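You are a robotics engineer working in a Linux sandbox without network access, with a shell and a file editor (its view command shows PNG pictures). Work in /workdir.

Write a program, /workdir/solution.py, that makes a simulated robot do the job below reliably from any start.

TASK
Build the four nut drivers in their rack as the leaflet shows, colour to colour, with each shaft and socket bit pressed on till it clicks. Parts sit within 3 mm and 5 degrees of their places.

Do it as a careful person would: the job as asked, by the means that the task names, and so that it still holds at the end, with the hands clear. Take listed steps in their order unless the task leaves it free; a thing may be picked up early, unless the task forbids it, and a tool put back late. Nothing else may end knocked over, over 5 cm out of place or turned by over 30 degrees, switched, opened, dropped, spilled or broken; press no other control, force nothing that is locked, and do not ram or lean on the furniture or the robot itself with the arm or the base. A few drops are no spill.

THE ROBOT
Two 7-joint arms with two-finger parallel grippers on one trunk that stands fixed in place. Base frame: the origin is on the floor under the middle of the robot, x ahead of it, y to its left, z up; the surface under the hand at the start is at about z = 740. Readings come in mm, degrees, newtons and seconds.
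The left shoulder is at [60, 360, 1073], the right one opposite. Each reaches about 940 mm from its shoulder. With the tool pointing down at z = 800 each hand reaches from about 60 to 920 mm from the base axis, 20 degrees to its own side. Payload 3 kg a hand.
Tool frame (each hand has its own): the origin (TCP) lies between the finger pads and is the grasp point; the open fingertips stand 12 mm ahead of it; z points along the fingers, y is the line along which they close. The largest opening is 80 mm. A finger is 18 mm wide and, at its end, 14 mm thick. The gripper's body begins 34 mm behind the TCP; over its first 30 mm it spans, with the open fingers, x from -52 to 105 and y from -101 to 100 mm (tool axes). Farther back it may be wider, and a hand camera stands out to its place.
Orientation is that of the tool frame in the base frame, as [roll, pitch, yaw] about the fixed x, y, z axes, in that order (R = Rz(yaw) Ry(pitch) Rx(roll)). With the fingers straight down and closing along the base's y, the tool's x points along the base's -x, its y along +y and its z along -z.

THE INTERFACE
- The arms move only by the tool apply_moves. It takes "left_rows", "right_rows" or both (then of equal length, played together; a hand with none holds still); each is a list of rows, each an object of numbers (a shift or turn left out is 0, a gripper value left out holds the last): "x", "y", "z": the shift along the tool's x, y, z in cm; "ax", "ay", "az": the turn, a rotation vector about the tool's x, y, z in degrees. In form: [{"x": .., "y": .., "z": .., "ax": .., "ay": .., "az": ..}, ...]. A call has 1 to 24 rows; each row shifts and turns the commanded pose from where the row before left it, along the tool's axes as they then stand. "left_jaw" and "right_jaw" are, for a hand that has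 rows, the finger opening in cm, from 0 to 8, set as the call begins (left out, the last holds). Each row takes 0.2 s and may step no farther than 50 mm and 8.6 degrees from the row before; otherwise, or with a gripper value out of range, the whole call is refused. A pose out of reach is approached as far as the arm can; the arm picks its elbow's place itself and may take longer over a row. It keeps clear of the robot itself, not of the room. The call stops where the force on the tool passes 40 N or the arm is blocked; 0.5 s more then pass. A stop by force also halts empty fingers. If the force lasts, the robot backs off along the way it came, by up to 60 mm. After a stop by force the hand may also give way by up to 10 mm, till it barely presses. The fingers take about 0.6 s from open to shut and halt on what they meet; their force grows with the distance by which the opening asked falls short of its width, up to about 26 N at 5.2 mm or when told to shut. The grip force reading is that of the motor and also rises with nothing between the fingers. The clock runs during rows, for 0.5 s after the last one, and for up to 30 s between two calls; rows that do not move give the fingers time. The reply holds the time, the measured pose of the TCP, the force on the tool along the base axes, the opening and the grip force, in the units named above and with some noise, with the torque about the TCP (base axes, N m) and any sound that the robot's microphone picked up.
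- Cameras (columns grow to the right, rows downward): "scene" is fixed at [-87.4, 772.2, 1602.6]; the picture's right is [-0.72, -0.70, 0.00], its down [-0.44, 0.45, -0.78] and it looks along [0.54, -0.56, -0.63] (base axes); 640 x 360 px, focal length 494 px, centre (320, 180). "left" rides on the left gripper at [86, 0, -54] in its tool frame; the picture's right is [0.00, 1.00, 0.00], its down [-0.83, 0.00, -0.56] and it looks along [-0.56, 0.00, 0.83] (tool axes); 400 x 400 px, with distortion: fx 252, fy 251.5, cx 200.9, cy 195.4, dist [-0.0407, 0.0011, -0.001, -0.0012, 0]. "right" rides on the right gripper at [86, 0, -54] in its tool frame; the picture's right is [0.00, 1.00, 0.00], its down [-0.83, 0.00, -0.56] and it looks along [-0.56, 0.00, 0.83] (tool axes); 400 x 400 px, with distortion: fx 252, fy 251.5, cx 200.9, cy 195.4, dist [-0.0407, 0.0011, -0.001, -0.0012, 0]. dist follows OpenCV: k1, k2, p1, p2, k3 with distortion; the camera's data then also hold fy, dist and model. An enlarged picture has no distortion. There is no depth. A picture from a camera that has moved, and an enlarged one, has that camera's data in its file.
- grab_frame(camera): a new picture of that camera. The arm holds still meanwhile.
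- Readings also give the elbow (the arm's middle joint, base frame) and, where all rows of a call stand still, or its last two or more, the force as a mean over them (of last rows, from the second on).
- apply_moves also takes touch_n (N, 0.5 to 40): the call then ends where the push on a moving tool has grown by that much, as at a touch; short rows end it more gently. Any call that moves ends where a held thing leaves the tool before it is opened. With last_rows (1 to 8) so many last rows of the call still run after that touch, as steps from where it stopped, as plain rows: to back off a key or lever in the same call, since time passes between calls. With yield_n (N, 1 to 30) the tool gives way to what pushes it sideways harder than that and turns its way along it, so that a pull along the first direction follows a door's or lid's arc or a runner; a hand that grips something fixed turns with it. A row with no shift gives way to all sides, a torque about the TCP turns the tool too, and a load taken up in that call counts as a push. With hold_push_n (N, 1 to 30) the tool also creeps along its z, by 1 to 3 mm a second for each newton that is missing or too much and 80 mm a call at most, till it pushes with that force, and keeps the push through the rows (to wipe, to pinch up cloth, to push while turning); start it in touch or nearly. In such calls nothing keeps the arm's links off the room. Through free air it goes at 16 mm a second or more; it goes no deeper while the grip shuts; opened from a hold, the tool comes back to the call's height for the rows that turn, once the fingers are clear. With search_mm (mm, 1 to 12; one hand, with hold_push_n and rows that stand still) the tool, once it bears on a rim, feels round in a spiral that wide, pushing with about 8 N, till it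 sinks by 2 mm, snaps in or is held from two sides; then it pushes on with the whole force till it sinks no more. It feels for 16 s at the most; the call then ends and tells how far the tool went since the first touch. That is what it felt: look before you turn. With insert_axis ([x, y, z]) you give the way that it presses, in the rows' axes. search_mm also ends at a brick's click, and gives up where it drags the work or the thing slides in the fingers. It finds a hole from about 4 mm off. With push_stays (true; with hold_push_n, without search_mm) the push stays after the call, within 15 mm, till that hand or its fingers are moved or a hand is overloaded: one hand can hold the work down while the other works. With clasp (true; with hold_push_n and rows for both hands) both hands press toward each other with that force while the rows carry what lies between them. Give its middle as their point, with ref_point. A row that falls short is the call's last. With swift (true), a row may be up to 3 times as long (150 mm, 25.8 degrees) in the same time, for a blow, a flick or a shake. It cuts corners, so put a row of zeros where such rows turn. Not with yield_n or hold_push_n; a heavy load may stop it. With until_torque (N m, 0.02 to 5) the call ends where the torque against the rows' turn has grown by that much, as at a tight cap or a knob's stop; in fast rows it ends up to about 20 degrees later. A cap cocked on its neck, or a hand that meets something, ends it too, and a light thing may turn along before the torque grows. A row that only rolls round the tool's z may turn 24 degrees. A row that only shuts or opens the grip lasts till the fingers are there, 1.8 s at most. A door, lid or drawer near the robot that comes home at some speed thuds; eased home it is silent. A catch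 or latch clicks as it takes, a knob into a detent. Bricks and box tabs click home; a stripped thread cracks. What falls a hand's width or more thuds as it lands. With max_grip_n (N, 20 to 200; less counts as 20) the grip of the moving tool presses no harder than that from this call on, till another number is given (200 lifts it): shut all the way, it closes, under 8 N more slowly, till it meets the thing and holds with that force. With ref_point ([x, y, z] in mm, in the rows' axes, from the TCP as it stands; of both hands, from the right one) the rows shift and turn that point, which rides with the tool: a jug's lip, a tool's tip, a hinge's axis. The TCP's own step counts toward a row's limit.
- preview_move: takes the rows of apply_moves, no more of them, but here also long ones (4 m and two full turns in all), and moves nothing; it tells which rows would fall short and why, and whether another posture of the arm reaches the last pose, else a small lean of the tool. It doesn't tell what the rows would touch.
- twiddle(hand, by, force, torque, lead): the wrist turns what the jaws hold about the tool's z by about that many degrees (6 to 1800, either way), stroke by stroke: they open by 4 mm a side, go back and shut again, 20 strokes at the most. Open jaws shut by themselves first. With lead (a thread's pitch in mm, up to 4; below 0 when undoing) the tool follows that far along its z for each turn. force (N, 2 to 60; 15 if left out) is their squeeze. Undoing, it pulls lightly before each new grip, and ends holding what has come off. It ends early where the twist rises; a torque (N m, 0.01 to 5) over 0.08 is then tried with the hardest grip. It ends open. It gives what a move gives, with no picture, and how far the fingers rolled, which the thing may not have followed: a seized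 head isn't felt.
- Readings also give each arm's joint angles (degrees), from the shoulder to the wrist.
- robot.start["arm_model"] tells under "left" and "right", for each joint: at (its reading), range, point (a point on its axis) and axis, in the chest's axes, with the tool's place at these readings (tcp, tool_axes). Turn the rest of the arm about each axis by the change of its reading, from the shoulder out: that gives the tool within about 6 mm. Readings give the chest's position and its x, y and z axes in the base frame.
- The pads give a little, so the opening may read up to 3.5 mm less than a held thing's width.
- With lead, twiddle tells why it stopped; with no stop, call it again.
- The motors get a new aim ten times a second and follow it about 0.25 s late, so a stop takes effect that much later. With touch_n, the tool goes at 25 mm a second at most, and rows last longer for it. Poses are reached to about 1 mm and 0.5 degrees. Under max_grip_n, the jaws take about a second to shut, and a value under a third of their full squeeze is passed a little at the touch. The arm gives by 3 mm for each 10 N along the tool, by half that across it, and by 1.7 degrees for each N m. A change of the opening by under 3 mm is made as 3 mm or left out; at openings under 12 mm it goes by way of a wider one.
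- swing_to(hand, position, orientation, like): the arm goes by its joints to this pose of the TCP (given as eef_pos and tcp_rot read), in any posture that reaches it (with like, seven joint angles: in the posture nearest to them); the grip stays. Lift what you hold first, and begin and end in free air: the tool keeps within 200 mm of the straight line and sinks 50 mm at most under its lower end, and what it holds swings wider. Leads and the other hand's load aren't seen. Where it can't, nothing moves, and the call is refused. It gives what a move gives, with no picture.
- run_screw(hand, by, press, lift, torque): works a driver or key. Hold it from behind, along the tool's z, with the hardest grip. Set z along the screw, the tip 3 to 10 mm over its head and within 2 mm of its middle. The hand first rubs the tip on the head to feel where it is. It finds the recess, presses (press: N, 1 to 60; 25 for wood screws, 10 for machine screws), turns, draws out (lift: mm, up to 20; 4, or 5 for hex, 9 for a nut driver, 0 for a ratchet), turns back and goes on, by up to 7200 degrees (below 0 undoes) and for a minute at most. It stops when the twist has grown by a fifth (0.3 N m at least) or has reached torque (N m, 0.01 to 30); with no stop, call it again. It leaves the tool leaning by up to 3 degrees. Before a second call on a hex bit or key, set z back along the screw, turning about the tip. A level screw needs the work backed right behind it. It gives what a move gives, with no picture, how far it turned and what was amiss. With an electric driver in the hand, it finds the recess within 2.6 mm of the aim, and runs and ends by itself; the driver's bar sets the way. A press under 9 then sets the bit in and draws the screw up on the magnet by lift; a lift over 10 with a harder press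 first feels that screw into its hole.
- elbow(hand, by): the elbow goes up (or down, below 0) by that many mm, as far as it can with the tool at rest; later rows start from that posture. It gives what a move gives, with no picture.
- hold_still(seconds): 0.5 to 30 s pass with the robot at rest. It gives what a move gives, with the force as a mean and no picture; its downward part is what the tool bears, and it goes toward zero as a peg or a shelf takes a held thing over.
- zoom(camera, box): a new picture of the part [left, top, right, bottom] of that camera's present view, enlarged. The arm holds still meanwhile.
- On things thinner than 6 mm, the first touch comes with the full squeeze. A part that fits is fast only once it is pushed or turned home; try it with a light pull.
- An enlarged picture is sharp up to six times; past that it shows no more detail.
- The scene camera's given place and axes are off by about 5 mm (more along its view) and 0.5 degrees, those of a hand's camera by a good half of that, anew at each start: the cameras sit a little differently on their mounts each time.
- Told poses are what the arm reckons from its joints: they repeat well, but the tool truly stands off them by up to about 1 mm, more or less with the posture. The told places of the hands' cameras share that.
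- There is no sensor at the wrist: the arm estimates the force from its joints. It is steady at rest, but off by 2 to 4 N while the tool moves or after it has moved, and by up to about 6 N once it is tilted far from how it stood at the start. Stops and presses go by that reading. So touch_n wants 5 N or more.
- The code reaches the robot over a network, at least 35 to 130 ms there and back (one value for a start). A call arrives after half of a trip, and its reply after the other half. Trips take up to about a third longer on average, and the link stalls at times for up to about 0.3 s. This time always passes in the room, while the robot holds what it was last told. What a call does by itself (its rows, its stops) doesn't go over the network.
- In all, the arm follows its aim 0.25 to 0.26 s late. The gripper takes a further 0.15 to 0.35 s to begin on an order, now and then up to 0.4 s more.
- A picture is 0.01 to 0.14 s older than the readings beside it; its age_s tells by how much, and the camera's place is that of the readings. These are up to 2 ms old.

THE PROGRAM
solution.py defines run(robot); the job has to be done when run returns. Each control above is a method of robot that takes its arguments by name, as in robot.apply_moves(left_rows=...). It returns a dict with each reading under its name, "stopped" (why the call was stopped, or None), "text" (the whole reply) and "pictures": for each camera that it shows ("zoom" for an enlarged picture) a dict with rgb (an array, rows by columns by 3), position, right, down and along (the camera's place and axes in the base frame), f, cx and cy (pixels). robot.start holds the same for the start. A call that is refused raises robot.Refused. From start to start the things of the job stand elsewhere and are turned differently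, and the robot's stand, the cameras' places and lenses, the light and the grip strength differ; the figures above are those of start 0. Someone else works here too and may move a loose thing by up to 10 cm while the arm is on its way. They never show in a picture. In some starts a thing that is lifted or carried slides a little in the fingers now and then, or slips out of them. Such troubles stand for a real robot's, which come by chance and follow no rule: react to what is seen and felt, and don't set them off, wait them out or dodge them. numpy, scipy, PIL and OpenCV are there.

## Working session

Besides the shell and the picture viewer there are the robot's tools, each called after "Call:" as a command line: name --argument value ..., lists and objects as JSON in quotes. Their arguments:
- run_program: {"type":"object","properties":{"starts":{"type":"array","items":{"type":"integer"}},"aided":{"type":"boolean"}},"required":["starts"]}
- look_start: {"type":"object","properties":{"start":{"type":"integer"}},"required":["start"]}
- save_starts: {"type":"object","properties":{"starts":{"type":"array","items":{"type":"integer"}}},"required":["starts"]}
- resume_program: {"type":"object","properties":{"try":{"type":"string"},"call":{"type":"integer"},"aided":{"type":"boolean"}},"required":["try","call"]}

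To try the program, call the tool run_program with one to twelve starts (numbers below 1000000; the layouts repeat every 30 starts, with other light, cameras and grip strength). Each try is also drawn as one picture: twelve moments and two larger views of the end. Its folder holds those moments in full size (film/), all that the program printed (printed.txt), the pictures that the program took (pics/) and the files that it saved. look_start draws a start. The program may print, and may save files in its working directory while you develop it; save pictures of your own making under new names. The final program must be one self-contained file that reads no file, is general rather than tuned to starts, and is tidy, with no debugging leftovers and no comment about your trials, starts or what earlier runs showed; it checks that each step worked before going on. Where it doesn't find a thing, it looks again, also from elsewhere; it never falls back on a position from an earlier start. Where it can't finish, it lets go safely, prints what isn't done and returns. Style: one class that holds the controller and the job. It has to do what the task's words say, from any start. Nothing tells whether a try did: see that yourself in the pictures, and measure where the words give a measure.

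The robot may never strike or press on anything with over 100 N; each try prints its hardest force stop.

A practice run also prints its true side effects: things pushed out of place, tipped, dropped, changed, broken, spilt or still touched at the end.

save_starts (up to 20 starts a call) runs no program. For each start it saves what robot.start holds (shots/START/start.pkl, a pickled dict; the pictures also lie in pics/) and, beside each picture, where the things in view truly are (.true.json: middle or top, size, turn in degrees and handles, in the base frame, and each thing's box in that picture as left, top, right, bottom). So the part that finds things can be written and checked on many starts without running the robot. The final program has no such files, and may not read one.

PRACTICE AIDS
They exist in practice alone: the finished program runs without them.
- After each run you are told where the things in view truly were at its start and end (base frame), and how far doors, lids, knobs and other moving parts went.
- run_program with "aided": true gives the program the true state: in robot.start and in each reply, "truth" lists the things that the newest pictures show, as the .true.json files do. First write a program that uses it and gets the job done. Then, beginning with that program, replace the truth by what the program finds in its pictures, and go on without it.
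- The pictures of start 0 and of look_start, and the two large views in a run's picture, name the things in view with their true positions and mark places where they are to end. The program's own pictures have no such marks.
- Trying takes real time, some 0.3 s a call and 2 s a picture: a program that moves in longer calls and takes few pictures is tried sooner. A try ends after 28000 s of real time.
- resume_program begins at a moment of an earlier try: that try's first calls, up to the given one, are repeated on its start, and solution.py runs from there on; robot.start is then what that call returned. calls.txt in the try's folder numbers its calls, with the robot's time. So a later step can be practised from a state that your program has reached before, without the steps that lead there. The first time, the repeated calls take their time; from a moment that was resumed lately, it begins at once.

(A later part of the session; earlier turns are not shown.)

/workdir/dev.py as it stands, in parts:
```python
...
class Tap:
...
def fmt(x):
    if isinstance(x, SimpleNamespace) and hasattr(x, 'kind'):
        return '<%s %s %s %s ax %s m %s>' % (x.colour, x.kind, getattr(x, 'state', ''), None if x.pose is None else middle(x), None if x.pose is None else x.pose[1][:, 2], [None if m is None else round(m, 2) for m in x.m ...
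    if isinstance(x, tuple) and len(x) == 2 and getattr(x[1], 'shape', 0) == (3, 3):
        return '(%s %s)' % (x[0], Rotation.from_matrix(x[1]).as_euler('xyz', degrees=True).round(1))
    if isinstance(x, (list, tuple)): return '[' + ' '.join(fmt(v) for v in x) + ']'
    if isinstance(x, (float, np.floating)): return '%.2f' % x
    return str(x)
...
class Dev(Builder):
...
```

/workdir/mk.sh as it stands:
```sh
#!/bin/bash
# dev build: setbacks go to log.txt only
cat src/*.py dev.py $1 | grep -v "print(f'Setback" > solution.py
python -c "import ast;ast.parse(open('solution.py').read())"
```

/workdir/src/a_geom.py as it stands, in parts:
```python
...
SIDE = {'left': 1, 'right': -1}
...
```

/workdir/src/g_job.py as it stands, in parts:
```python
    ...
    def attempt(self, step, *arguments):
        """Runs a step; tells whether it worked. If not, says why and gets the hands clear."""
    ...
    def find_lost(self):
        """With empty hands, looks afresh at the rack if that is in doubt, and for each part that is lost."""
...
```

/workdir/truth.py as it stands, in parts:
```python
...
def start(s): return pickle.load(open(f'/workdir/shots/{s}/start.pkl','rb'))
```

```bash
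cd /workdir; export OMP_NUM_THREADS=1; for s in 161 14; do python sm.py 36.$s 0 999 "SETBACK|sits|slid|touch|found|offered" | cut -c1-200; echo; done
```

```text
#36 v17 t53 found: <yellow bit [341.2 38.7 755.8] ax [-0.9 -0.3 0.] m [np.float64(0.7), np.float64(0.7)]> TRUE [340.0, 38.0, 756.0] tilt 90 err [-0.1 0.2 -0.1]
#41 v19 t62 found: <green bit [362.3 -72.1 756.6] ax [-0.3 -0.9 -0.] m [np.float64(0.9), np.float64(0.9)]> TRUE [362.0, -74.0, 757.0] tilt 90 err [-0.1 0.4 -0.3]
#47 v21 t72 found: <red bit [565.7 -121.4 755.1] ax [0.6 0.7 -0.] m [np.float64(0.8), np.float64(0.8)]> TRUE [567.0, -120.0, 755.0] tilt 90 err [-0.3 -0.3 0.1]
#54 v23 t84 found: <blue bit [402.0 88.3 758.1] ax [0.9 0.3 -0.] m [np.float64(0.8), np.float64(0.8)]> TRUE [404.0, 88.0, 758.0] tilt 90 err [-0.5 0.8 0.1]
#73 v26 t113 slid: <blue handle held [469.9 51.7 894.8] ax [0.0 -0.2 0.9] m [np.float64(0.7)]> 0 0.7 TRUE [471.0, 51.0, 900.0] tilt 166 err [-0.6 -0.4 -0.3]
#74 v27 t113 offered: <blue handle held [470.0 50.9 895.] ax [0.0 -0.2 0.9] m [np.float64(0.6), np.float64(0.6)]> [-0.3 -0.1 1.2] [-1. 0. -0.0] [-1.5 -0.6 0.4] TRUE [471.0, 51.0, 900.0] tilt 166 err [
#86 v28 t133 slid: <blue handle held [496.5 -166.9 865.9] ax [0. -0. 1.] m [np.float64(0.6), np.float64(0.6)]> 0 0.6 TRUE [496.0, -167.0, 872.0] tilt 180 err [0.5 0.0 -1.0]
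#86 v28 t133 SETBACK: build it is the wrong way up
#95 v29 t151 slid: <blue handle held [518.8 -149.5 937.6] ax [0. 1. -0.0] m [np.float64(0.6), np.float64(0.6)]> -11.0 0.9 TRUE [519.0, -155.0, 937.0] tilt 92 err [-0.1 10.4 0.4]
#96 v30 t151 offered: <blue handle held [518.5 -160.5 937.8] ax [0. 1. -0.0] m [np.float64(0.9), np.float64(0.8)]> [0.1 0.4 0.0] [-0. -0. 1.] [-0.4 -0.8 -0.3] TRUE [519.0, -154.0, 938.0] tilt 92 err [
#111 v31 t176 slid: <blue handle held [497.2 -167.5 865.9] ax [0. -0. 1.] m [np.float64(0.9), np.float64(0.8)]> 0 0.7 TRUE [498.0, -167.0, 871.0] tilt 0 err [-0.7 -0.5 -0.0]
#117 v33 t185 touch -0.4: left [495.2 -167.3 842.8] [-179.7 -0.3 134.7] F [2.4 2.6 2.5] w 24.9 STOP18
#121 v34 t188 sits: <blue handle [494.0 -167.0 803.4] ax [-0. -0.0 1.] m [np.float64(0.9)]> [-2.6 0.6 0.4] [0.9 0.5] TRUE [495.0, -167.0, 808.0] tilt 0 err [-0.9 -0.1 0.4]
#135 v36 t210 SETBACK: build it slipped out of the fingers
#142 v39 t220 found: <yellow handle [468.2 140.1 761.9] ax [1. -0.0 -0.] m [np.float64(0.8), np.float64(0.8)]> TRUE [474.0, 141.0, 762.0] tilt 90 err [-0.8 -1.0 -0.0]
#155 v41 t247 slid: <yellow handle held [377.9 217.9 791.9] ax [0.8 0.4 0.] m [np.float64(0.8)]> 0 0.9 TRUE [382.0, 221.0, 792.0] tilt 91 err [0.2 -0.6 -0.]
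#182 v44 t289 slid: <yellow handle held [469.9 -8.5 924.9] ax [0. 0.0 1.] m [np.float64(0.8)]> 0 0.6 TRUE [470.0, -7.0, 929.0] tilt 2 err [-0.0 -1.3 0.9]
#183 v45 t289 offered: <yellow handle held [469.5 -7.6 925.2] ax [0.0 0.0 1.] m [np.float64(0.5), np.float64(0.7)]> [-0.2 0.4 0.7] [-1. -0. -0.] [-0.6 0.0 2.2] TRUE [470.0, -7.0, 929.0] tilt 2 err [-0
#190 v45 t298 SETBACK: build the right hand has no clear way
#198 v46 t312 slid: <yellow handle held [495.1 -39.0 866.3] ax [0. -0. 1.] m [np.float64(0.5), np.float64(0.7)]> 0 0.8 TRUE [495.0, -38.0, 872.0] tilt 0 err [0.1 -1.0 -0.6]
#204 v48 t321 touch -0.1: left [495.2 -39.4 842.4] [-179.7 0.1 134.8] F [2.3 -0.3 2.6] w 24.9 STOP18
#208 v49 t324 sits: <yellow handle [493.7 -38.4 803.3] ax [-0.0 -0.0 1.] m [np.float64(0.8)]> [-1.0 1.3 0.3] [0.8 0.4] TRUE [495.0, -39.0, 808.0] tilt 0 err [-1.2 0.5 0.3]
#227 v52 t349 slid: <green handle held [468.7 -249.3 894.3] ax [0. 0.4 0.9] m [np.float64(0.7)]> 0 0.8 TRUE [469.0, -248.0, 897.0] tilt 155 err [-0.2 0.7 1.8]
#228 v53 t349 offered: <green handle held [468.4 -250.1 893.3] ax [0. 0.4 0.9] m [np.float64(0.7), np.float64(0.4)]> [1.2 0.3 0.0] [-0.9 -0. 0.1] [-0.8 -0.3 1.8] TRUE [469.0, -247.0, 897.0] tilt 155 e
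#247 v54 t375 slid: <green handle held [496.0 -103.1 866.4] ax [0.0 -0. 1.] m [np.float64(0.7), np.float64(0.4)]> 0 0.6 TRUE [496.0, -103.0, 872.0] tilt 179 err [0.1 -0.1 -0.6]
#247 v54 t375 SETBACK: build it is the wrong way up
#257 v55 t393 slid: <green handle held [419.0 -228.3 938.1] ax [0. -1. -0.0] m [np.float64(0.7), np.float64(0.4)]> -8.9 0.7 TRUE [420.0, -223.0, 937.0] tilt 92 err [-0.9 -10.3 0.9]
#258 v56 t393 offered: <green handle held [419.2 -219.3 938.1] ax [-0.0 -1. -0.0] m [np.float64(0.7), np.float64(0.9)]> [0.1 0.6 -0.0] [0.0 -0.0 1.] [-0.1 -0.2 1.8] TRUE [419.0, -223.0, 937.0] tilt 92
#274 v57 t418 slid: <green handle held [495.4 -102.8 865.7] ax [0. 0. 1.] m [np.float64(0.7), np.float64(0.9)]> 0 0.9 TRUE [495.0, -102.0, 870.0] tilt 1 err [0.4 -0.8 0.7]
#284 v59 t430 touch 0.0: right [495.9 -101.8 844.1] [-179.9 0.3 -135.1] F [0.5 0.8 1.3] w 25.5 STOP17
#288 v60 t434 sits: <green handle [496.0 -103.2 801.1] ax [0.0 -0.0 1.] m [np.float64(0.8)]> [-0.1 0.4 -1.8] [0.8 0.4] TRUE [495.0, -101.0, 808.0] tilt 0 err [1.0 -2.3 -1.8]
#308 v63 t465 slid: <red handle held [468.3 -314.1 871.2] ax [0. 0.4 0.9] m [np.float64(0.6)]> 0 0.6 TRUE [469.0, -312.0, 874.0] tilt 156 err [-0.6 -0.0 1.8]
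#309 v64 t465 offered: <red handle held [468.3 -314.6 870.4] ax [0.0 0.3 0.9] m [np.float64(0.5), np.float64(0.5)]> [1.0 0.3 0.7] [-0.9 -0.0 0.1] [-0.2 -0.3 1.8] TRUE [469.0, -312.0, 874.0] tilt 156 e
#327 v65 t493 slid: <red handle held [494.1 24.7 865.8] ax [-0. -0. 1.] m [np.float64(0.5), np.float64(0.5)]> 0 0.6 TRUE [494.0, 25.0, 871.0] tilt 180 err [0.1 -0.2 -0.1]
#327 v65 t493 SETBACK: build it is the wrong way up
#336 v66 t511 slid: <red handle held [533.8 -46.9 977.4] ax [0.3 -0.9 -0.0] m [np.float64(0.5), np.float64(0.5)]> -9.4 0.8 TRUE [532.0, -42.0, 977.0] tilt 92 err [3.5 -9.6 0.2]
#337 v67 t511 offered: <red handle held [530.5 -38.0 977.9] ax [0.3 -0.9 -0.0] m [np.float64(0.8), np.float64(0.8)]> [-0.1 0.0 -0.0] [0. -0.0 1.] [-0.4 -0.2 2.2] TRUE [532.0, -42.0, 977.0] tilt 92 err
#354 v68 t536 slid: <red handle held [494.5 24.7 866.0] ax [-0. -0. 1.] m [np.float64(0.8), np.float64(0.8)]> 0 0.8 TRUE [494.0, 25.0, 871.0] tilt 0 err [0.5 -0.2 0.0]
#360 v70 t545 touch 0.0: right [495.9 26.5 843.4] [180.0 0.2 -135.3] F [0.7 1.5 2.1] w 24.9 STOP18
#364 v71 t548 sits: <red handle [494.6 23.8 801.6] ax [-0. 0.0 1.] m [np.float64(0.7)]> [0.4 -1.2 -1.3] [0.7 0.3] TRUE [495.0, 27.0, 808.0] tilt 0 err [-0.3 -3.0 -1.3]
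#372 v74 t558 sits: <yellow handle [495.6 -38.6 802.4] ax [-0.0 -0. 1.] m [np.float64(0.9)]> [0.4 -0.2 -0.5] [0.9 0.3] TRUE [495.0, -39.0, 808.0] tilt 0 err [0.6 0.3 -0.5]
#373 v75 t558 sits: <green handle [495.8 -100.8 803.2] ax [-0.0 0.0 1.] m [np.float64(0.8)]> [0.4 1.1 0.2] [0.8 0.4] TRUE [495.0, -101.0, 808.0] tilt 0 err [0.7 0.1 0.2]
#374 v76 t558 sits: <red handle [495.3 26.6 802.3] ax [0.0 0. 1.] m [np.float64(0.8)]> [-0.0 0.9 -0.6] [0.8 0.4] TRUE [495.0, 27.0, 808.0] tilt 0 err [0.3 -0.3 -0.6]
#375 v77 t558 sits: <blue handle [495.7 -165.8 803.6] ax [-0.0 0.0 1.] m [np.float64(0.8)]> [0.1 -0.0 0.6] [0.8 0.3] TRUE [495.0, -167.0, 808.0] tilt 0 err [0.6 1.2 0.6]

#36 v17 t64 found: <yellow bit [339.0 -127.1 755.8] ax [-1. 0.0 -0.] m [np.float64(0.9), np.float64(0.8)]> TRUE [338.0, -126.0, 756.0] tilt 90 err [-0.4 -1.0 -0.1]
#40 v19 t70 found: <green bit [497.6 -139.1 756.6] ax [1. -0.0 -0.] m [np.float64(0.9), np.float64(0.8)]> TRUE [499.0, -140.0, 757.0] tilt 90 err [0.1 0.7 -0.3]
#44 v21 t78 found: <red bit [293.9 270.0 746.1] ax [-0.9 0.2 -0.] m [np.float64(0.9), np.float64(0.9)]> TRUE [293.0, 269.0, 746.0] tilt 90 err [-0.5 1.4 0.1]
#48 v23 t92 found: <blue bit [349.2 -212.4 758.1] ax [0.0 1. -0.] m [np.float64(0.9), np.float64(0.9)]> TRUE [350.0, -210.0, 758.0] tilt 90 err [-0.7 -0.9 0.1]
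#67 v26 t122 slid: <blue handle held [469.6 152.0 895.2] ax [0. -0.2 0.9] m [np.float64(0.7)]> 0 0.6 TRUE [471.0, 151.0, 900.0] tilt 166 err [-1.3 -0.2 0.0]
#68 v27 t122 offered: <blue handle held [469.3 151.9 895.3] ax [0. -0.2 0.9] m [np.float64(0.5), np.float64(0.5)]> [-0.2 -0.4 0.8] [-1. 0. -0.0] [-0.5 -0.5 0.1] TRUE [471.0, 151.0, 900.0] tilt 166 err
#80 v28 t143 slid: <blue handle held [492.8 -64.7 866.2] ax [0. 0. 1.] m [np.float64(0.5), np.float64(0.5)]> 0 0.6 TRUE [493.0, -64.0, 871.0] tilt 180 err [-0.1 -0.7 0.2]
#80 v28 t143 SETBACK: build it is the wrong way up
#89 v29 t161 slid: <blue handle held [468.7 -50.0 937.6] ax [-0. 1. -0.0] m [np.float64(0.5), np.float64(0.5)]> -11.6 0.8 TRUE [468.0, -55.0, 939.0] tilt 91 err [0.7 9.9 -1.5]
#90 v30 t161 offered: <blue handle held [467.3 -61.8 939.0] ax [-0. 1. -0.0] m [np.float64(0.8), np.float64(0.8)]> [-0.3 1.2 -0.2] [-0.0 0. 1.] [-0.7 -1.6 1.2] TRUE [468.0, -55.0, 939.0] tilt 92 err [
#105 v31 t186 slid: <blue handle held [493.4 -64.4 866.0] ax [-0. 0. 1.] m [np.float64(0.8), np.float64(0.8)]> 0 0.8 TRUE [494.0, -64.0, 871.0] tilt 0 err [-0.5 -0.4 0.0]
#111 v33 t196 touch 0.3: left [496.1 -68.1 843.0] [179.7 -0.7 135.1] F [-0.9 -0.4 2.0] w 24.8 STOP18
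#115 v34 t199 sits: <blue handle [493.0 -64.6 803.4] ax [-0.0 -0. 1.] m [np.float64(0.9)]> [0.4 0.0 0.4] [0.9 0.4] TRUE [495.0, -66.0, 808.0] tilt 0 err [-1.9 1.3 0.4]
#136 v37 t234 slid: <yellow handle held [519.5 144.5 895.6] ax [0. -0.0 1.] m [np.float64(0.6)]> 0 0.3 TRUE [520.0, 144.0, 900.0] tilt 178 err [-0.4 0.3 0.6]
#137 v38 t234 offered: <yellow handle held [519.4 144.3 895.1] ax [0. -0.0 1.] m [np.float64(0.3), np.float64(0.6)]> [0.5 -0.1 0.3] [-1. 0. -0.] [-1.1 -0.9 0.6] TRUE [520.0, 144.0, 900.0] tilt 178 err
#149 v39 t256 slid: <yellow handle held [493.3 63.4 865.5] ax [0. 0. 1.] m [np.float64(0.3), np.float64(0.6)]> 0 0.6 TRUE [493.0, 63.0, 871.0] tilt 180 err [0.3 0.4 -0.4]
#149 v39 t256 SETBACK: build it is the wrong way up
#158 v40 t275 slid: <yellow handle held [469.3 190.4 937.2] ax [0. 1. -0.0] m [np.float64(0.3), np.float64(0.6)]> -13.5 0.6 TRUE [469.0, 184.0, 937.0] tilt 92 err [0.3 11.4 0.1]
#159 v41 t275 offered: <yellow handle held [468.1 176.9 937.3] ax [0. 1. -0.0] m [np.float64(0.6), np.float64(0.7)]> [0.7 1.2 0.1] [-0.0 -0. 1.] [-2.0 -0.3 1.1] TRUE [469.0, 184.0, 937.0] tilt 92 err 
#174 v42 t300 slid: <yellow handle held [493.0 64.0 865.7] ax [0. -0. 1.] m [np.float64(0.6), np.float64(0.7)]> 0 0.8 TRUE [493.0, 65.0, 873.0] tilt 0 err [0.0 -0.9 -2.2]
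#180 v44 t309 touch 0.0: left [496.1 60.9 841.2] [179.9 -0.2 135.0] F [0.1 -0.2 2.6] w 25.5 STOP17
#184 v45 t313 sits: <yellow handle [493.0 64.4 803.2] ax [-0. -0. 1.] m [np.float64(0.8)]> [-0.2 1.0 0.2] [0.8 0.5] TRUE [495.0, 62.0, 808.0] tilt 0 err [-1.9 2.4 0.2]
#209 v48 t348 slid: <green handle held [468.5 -142.4 912.6] ax [0. 0.2 0.9] m [np.float64(0.6)]> -24.8 0.4 TRUE [468.0, -147.0, 896.0] tilt 166 err [0.5 5.8 21.4]
#210 v49 t348 offered: <green handle held [467.7 -149.2 889.0] ax [0.0 0.2 0.9] m [np.float64(0.4), np.float64(0.5)]> [-0.3 1.0 -0.3] [-1. -0. -0.] [0.8 -2.1 -0.3] TRUE [469.0, -147.0, 896.0] tilt 166
#226 v50 t376 slid: <green handle held [493.3 -0.2 865.8] ax [-0. 0. 1.] m [np.float64(0.4), np.float64(0.5)]> 0 0.6 TRUE [493.0, 0.0, 872.0] tilt 179 err [0.3 -0.2 -1.2]
#226 v50 t376 SETBACK: build it is the wrong way up
#235 v51 t394 slid: <green handle held [532.5 52.3 936.8] ax [0.3 -0.9 -0.0] m [np.float64(0.4), np.float64(0.5)]> -10.2 0.8 TRUE [531.0, 58.0, 937.0] tilt 92 err [3.2 -10.3 -0.2]
#236 v52 t394 offered: <green handle held [529.1 62.0 937.1] ax [0.3 -0.9 -0.0] m [np.float64(0.8), np.float64(0.9)]> [0.2 0.1 -0.1] [-0.0 -0. 1.] [-1.2 0.6 -0.0] TRUE [531.0, 58.0, 937.0] tilt 92 err
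#253 v53 t421 slid: <green handle held [493.2 -0.3 865.2] ax [-0. -0. 1.] m [np.float64(0.8), np.float64(0.9)]> 0 0.9 TRUE [493.0, -1.0, 868.0] tilt 0 err [0.2 0.6 2.2]
#259 v55 t430 touch 0.1: right [495.6 -0.4 844.8] [-179.8 0.6 -134.9] F [0.1 -0.4 0.5] w 25.5 STOP17
#263 v56 t434 sits: <green handle [494.2 0.0 801.5] ax [0.0 -0.0 1.] m [np.float64(0.8)]> [0.4 1.5 -1.4] [0.8 0.4] TRUE [495.0, -1.0, 808.0] tilt 0 err [-0.6 0.9 -1.5]
#283 v59 t468 slid: <red handle held [467.9 -207.3 888.6] ax [0. 0.2 0.9] m [np.float64(0.6)]> -21.6 0.5 TRUE [468.0, -212.0, 872.0] tilt 166 err [-0.0 5.8 21.4]
#284 v60 t468 offered: <red handle held [467.2 -213.2 868.0] ax [0.0 0.2 0.9] m [np.float64(0.5), np.float64(0.6)]> [-0.2 0.9 -0.] [-1. -0.0 -0.0] [0.5 -1.5 2.6] TRUE [468.0, -212.0, 872.0] tilt 166 e
#300 v61 t498 slid: <red handle held [493.2 127.0 865.8] ax [-0. 0. 1.] m [np.float64(0.5), np.float64(0.6)]> 0 0.6 TRUE [493.0, 128.0, 872.0] tilt 180 err [0.2 -0.9 -1.1]
#300 v61 t498 SETBACK: build it is the wrong way up
#309 v62 t517 slid: <red handle held [533.0 111.4 937.3] ax [0.3 -0.9 -0.0] m [np.float64(0.5), np.float64(0.6)]> -9.9 0.8 TRUE [532.0, 117.0, 937.0] tilt 92 err [2.7 -10.2 0.2]
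#310 v63 t517 offered: <red handle held [529.5 120.8 937.6] ax [0.3 -0.9 -0.0] m [np.float64(0.8), np.float64(0.9)]> [0. 0. -0.0] [0. -0. 1.] [-1.3 0.2 -0.0] TRUE [532.0, 117.0, 937.0] tilt 92 err [-0
#325 v64 t542 slid: <red handle held [493.9 127.3 865.6] ax [-0. 0. 1.] m [np.float64(0.8), np.float64(0.9)]> 0 0.9 TRUE [493.0, 127.0, 869.0] tilt 1 err [0.9 0.3 1.6]
#331 v66 t552 touch -0.2: right [495.4 127.3 845.2] [179.9 0.2 -135.1] F [-0.1 -0.8 -0.3] w 24.8 STOP18
#335 v67 t556 sits: <red handle [494.1 126.1 800.9] ax [0. -0.0 1.] m [np.float64(0.6)]> [0.4 -0.1 -2.] [0.6 0.2] TRUE [495.0, 126.0, 808.0] tilt 0 err [-0.8 -0.0 -2.0]
#342 v70 t566 sits: <yellow handle [494.4 62.9 802.3] ax [-0. -0. 1.] m [np.float64(0.8)]> [0.8 0.2 -0.6] [0.8 0.3] TRUE [495.0, 62.0, 808.0] tilt 0 err [-0.5 0.9 -0.6]
#343 v71 t566 sits: <green handle [493.5 0.3 803.0] ax [-0.0 -0. 1.] m [np.float64(0.8)]> [0.0 1.6 0.0] [0.8 0.4] TRUE [495.0, -1.0, 808.0] tilt 0 err [-1.4 1.2 0.0]
#344 v72 t566 sits: <red handle [494.3 127.2 803.0] ax [-0.0 -0.0 1.] m [np.float64(0.7)]> [0.8 0.5 0.0] [0.7 0.4] TRUE [495.0, 126.0, 808.0] tilt 0 err [-0.6 1.1 0.0]
#345 v73 t566 sits: <blue handle [493.7 -64.2 803.2] ax [-0.0 0. 1.] m [np.float64(0.8)]> [0.7 0.7 0.2] [0.8 0.5] TRUE [495.0, -66.0, 808.0] tilt 0 err [-1.3 1.7 0.2]
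```

```bash
cd /workdir; export OMP_NUM_THREADS=1; python - <<'E'
import pickle,base64,zlib
d=pickle.load(open('runs/035_start161/v384.pkl','rb'))
s=base64.b64encode(zlib.compress(pickle.dumps(d['world']))).decode()
open('x9.py','w').write('''
import base64,zlib
STATE=%r
def run(robot):
    d = Dev.__new__(Dev); d.__dict__.update(pickle.loads(zlib.decompress(base64.b64decode(STATE))))
    d.robot = Tap(robot); d.nv = 0; d.sounds = ''; d.in_doubt = False; d.misgrips = []; d.balks = {h: [] for h in SIDE}
    print({k: np.round(np.subtract(robot.start[k], d.now[k]), 1) for k in ('left_eef_pos', 'right_eef_pos') if k in robot.start})
    d.now.update(robot.start)
    part = d.parts['shaft', 'red']; part.searches = 0
    for _ in range(3):
        d.find_lost()
        if d.attempt(d.move_aside, part): break
    print(fmt(part))
''' % s)
E
./mk.sh x9.py
```

```text
(no output)
```

Call:
resume_program --try "035_start161" --call 1600 --aided true

```text
start 161: the program ran to its end; ended at 2183 s after 29 calls; force stops 0; side effects: none; picture: runs/037_start161/film.png
truly, at the start (base frame, mm): red driver handle middle [480.0, -345.0, 762.0], turned -90.0 degrees; yellow driver handle middle [480.0, 140.0, 762.0], turned -90.0 degrees; green driver handle middle [480.0, -280.0, 762.0], turned -90.0 degrees; blue driver handle middle [480.0, 205.0, 762.0], turned -90.0 degrees; red driver shaft middle [370.0, 90.0, 800.0], turned -90.0 degrees; red socket bit middle [567.0, -120.0, 755.0], turned 33.0 degrees; yellow driver shaft middle [370.0, -10.0, 800.0], turned -90.0 degrees; yellow socket bit middle [340.0, 38.0, 756.0], turned -154.0 degrees; green driver shaft middle [370.0, 140.0, 800.0], turned -90.0 degrees; green socket bit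 middle [362.0, -74.0, 757.0], turned -25.0 degrees; blue driver shaft middle [370.0, 40.0, 800.0], turned -90.0 degrees; blue socket bit middle [404.0, 88.0, 758.0], turned 6.0 degrees; nut driver leaflet middle [726.0, 35.0, 873.0], turned -96.0 degrees; driver rack middle [495.0, -70.0, 772.0], turned -90.0 degrees; driver board middle [450.0, -70.0, 762.0], turned -90.0 degrees; yellow t-shirt middle [723.0, -520.0, 772.0], its own corners (two of the hem, then the upper outer ends) [[644.0, -525.0, 741.0], [716.0, -516.0, 741.0], [772.0, -619.0, 741.0], [669.0, -444.0, 741.0]], the middle of its top edge [807.0, -543.0, 745.0], 20% lying open
truly, at the end (base frame, mm): red driver handle middle [495.0, 26.0, 808.0], turned 152.0 degrees; yellow driver handle middle [495.0, -38.0, 808.0], turned -112.0 degrees; green driver handle middle [494.0, -102.0, 808.0], turned -41.0 degrees; blue driver handle middle [495.0, -166.0, 808.0], turned -116.0 degrees; red driver shaft middle [352.0, -159.0, 755.0], turned 90.0 degrees; red socket bit middle [370.0, -106.0, 755.0], turned -108.0 degrees; yellow driver shaft middle [495.0, -38.0, 870.0], turned -151.0 degrees; yellow socket bit middle [495.0, -38.0, 923.0], turned -54.0 degrees; green driver shaft middle [494.0, -102.0, 870.0], turned 73.0 degrees; green socket bit middle [494.0, -102.0, 923.0], turned -10.0 degrees; blue driver shaft middle [495.0, -166.0, 870.0], turned -38.0 degrees; blue socket bit middle [495.0, -166.0, 923.0], turned 149.0 degrees; driver board middle [450.0, -70.0, 762.0], turned -90.0 degrees; driver rack middle [495.0, -70.0, 772.0], turned -90.0 degrees; nut driver leaflet middle [726.0, 35.0, 873.0], turned -96.0 degrees; new gear middle [590.0, -800.0, 767.0], turned -90.0 degrees
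{'left_eef_pos': array([0.2, 0.5, 0.1]), 'right_eef_pos': array([ 0.3,  0.1, -0.2])}
<red shaft loose [ 351.84 -158.97  754.8 ] ax [ 1. -0. -0.] m [np.float64(0.8)]>
```

```bash
cd /workdir; cut -c1-260 runs/037_start161/log.txt; python final.py && cp final/solution.py solution.py && wc -l solution.py && cp -r src old/src_038 && cp final/solution.py old/final_038.py
```

```text
#3 v0 t2144 strays: <red shaft unseen [417.65 -38.23 754.89] ax [ 0.68 -0.73 -0.  ] m [np.float64(0.72)]> [[0.22 [418.48 -38.96 757.  ]]]  TRUE [419.0, -38.0, 755.0] tilt 90 err [-0.67 -0.97 -0.11]
#9 v2 t2153 identify: <red shaft  [418.06 -38.11 756.39] ax [ 0.7  -0.72 -0.  ] m [np.float64(0.84), np.float64(0.77)]> [[b 0.35] [b 0.35] [s 0.81] [s 0.81]] 0.68  TRUE [419.0, -38.0, 755.0] tilt 90 err [-0.24 -0.83  1.38]
#9 v2 t2153 found: <red shaft  [418.08 -38.02 754.9 ] ax [ 0.69 -0.72 -0.  ] m [np.float64(0.85), np.float64(0.81)]>  TRUE [419.0, -38.0, 755.0] tilt 90 err [-0.23 -0.74 -0.1 ]
#9 v2 t2153 plan: <red shaft loose [418.08 -38.02 754.9 ] ax [ 0.69 -0.72 -0.  ] m [np.float64(0.72)]> left False -16.44 ([418.08 -38.02 764.4 ] [180.   12.  163.9]) 36.02 47.00 [41.79 23.5   0.83]  TRUE [419.0, -38.0, 755.0] tilt 90 err [-0.23 -0.74 -0.1 ]
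#14 v3 t2164 refit: <red shaft loose [417.54 -37.34 754.88] ax [ 0.68 -0.73 -0.  ] m [np.float64(0.75)]> ([385.51  -4.14 754.9 ] [-174.3  -90.   -51.8])  TRUE [419.0, -38.0, 755.0] tilt 90 err [-0.78 -0.07 -0.12]
#14 v3 t2164 refit: <red shaft loose [417.43 -37.29 754.9 ] ax [ 0.68 -0.73 -0.  ] m [np.float64(0.74)]> ([385.16  -3.78 754.9 ] [-174.3  -90.   -51.8])  TRUE [419.0, -38.0, 755.0] tilt 90 err [-0.89 -0.02 -0.1 ]
#18 v3 t2169 grip: left [418.20 -37.80 764.50] [180.00 11.90 162.10] F [1.80 -1.10 4.30] w 20.70 J [ 41  31   3 131 -43  10  68]   
#23 v4 t2175 slid: <red shaft held [ 348.53 -159.39  784.99] ax [ 1.   -0.01  0.  ] m [np.float64(0.74)]> 13.04 0.40  TRUE [353.0, -159.0, 782.0] tilt 41 err [-3.47 -0.4   3.  ]
#23 v4 t2175 put down: ([ 349.11 -159.08  764.5 ] [180.   11.9 179.7]) 
#25 v4 t2180 down: left [349.20 -159.50 768.60] [-179.80 12.10 179.70] F [3.00 1.10 4.30] w 11.00 J [ 53  37   8 117 -38  24  93]  stopped in row 7 (left hand): the force on the tool changed by as much 
#29 v5 t2183 refit: <red shaft loose [ 351.84 -159.03  754.8 ] ax [ 1.   -0.01 -0.  ] m [np.float64(0.81)]> ([ 314.35 -159.32  754.9 ] [-90.   45.6 -90.3])  TRUE [352.0, -159.0, 755.0] tilt 90 err [ 0.84 -0.04 -0.21]
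#29 v5 t2183 refit: <red shaft loose [ 351.84 -158.97  754.8 ] ax [ 1. -0. -0.] m [np.float64(0.8)]> ([ 304.85 -159.27  754.9 ] [-90.   45.6 -90.3])  TRUE [352.0, -159.0, 755.0] tilt 90 err [ 0.84  0.02 -0.21]
unused top {'run'}
unused methods ['__init__']
self attrs unknown set()
stored never read set()
long [] lines 1931
1931 solution.py
```

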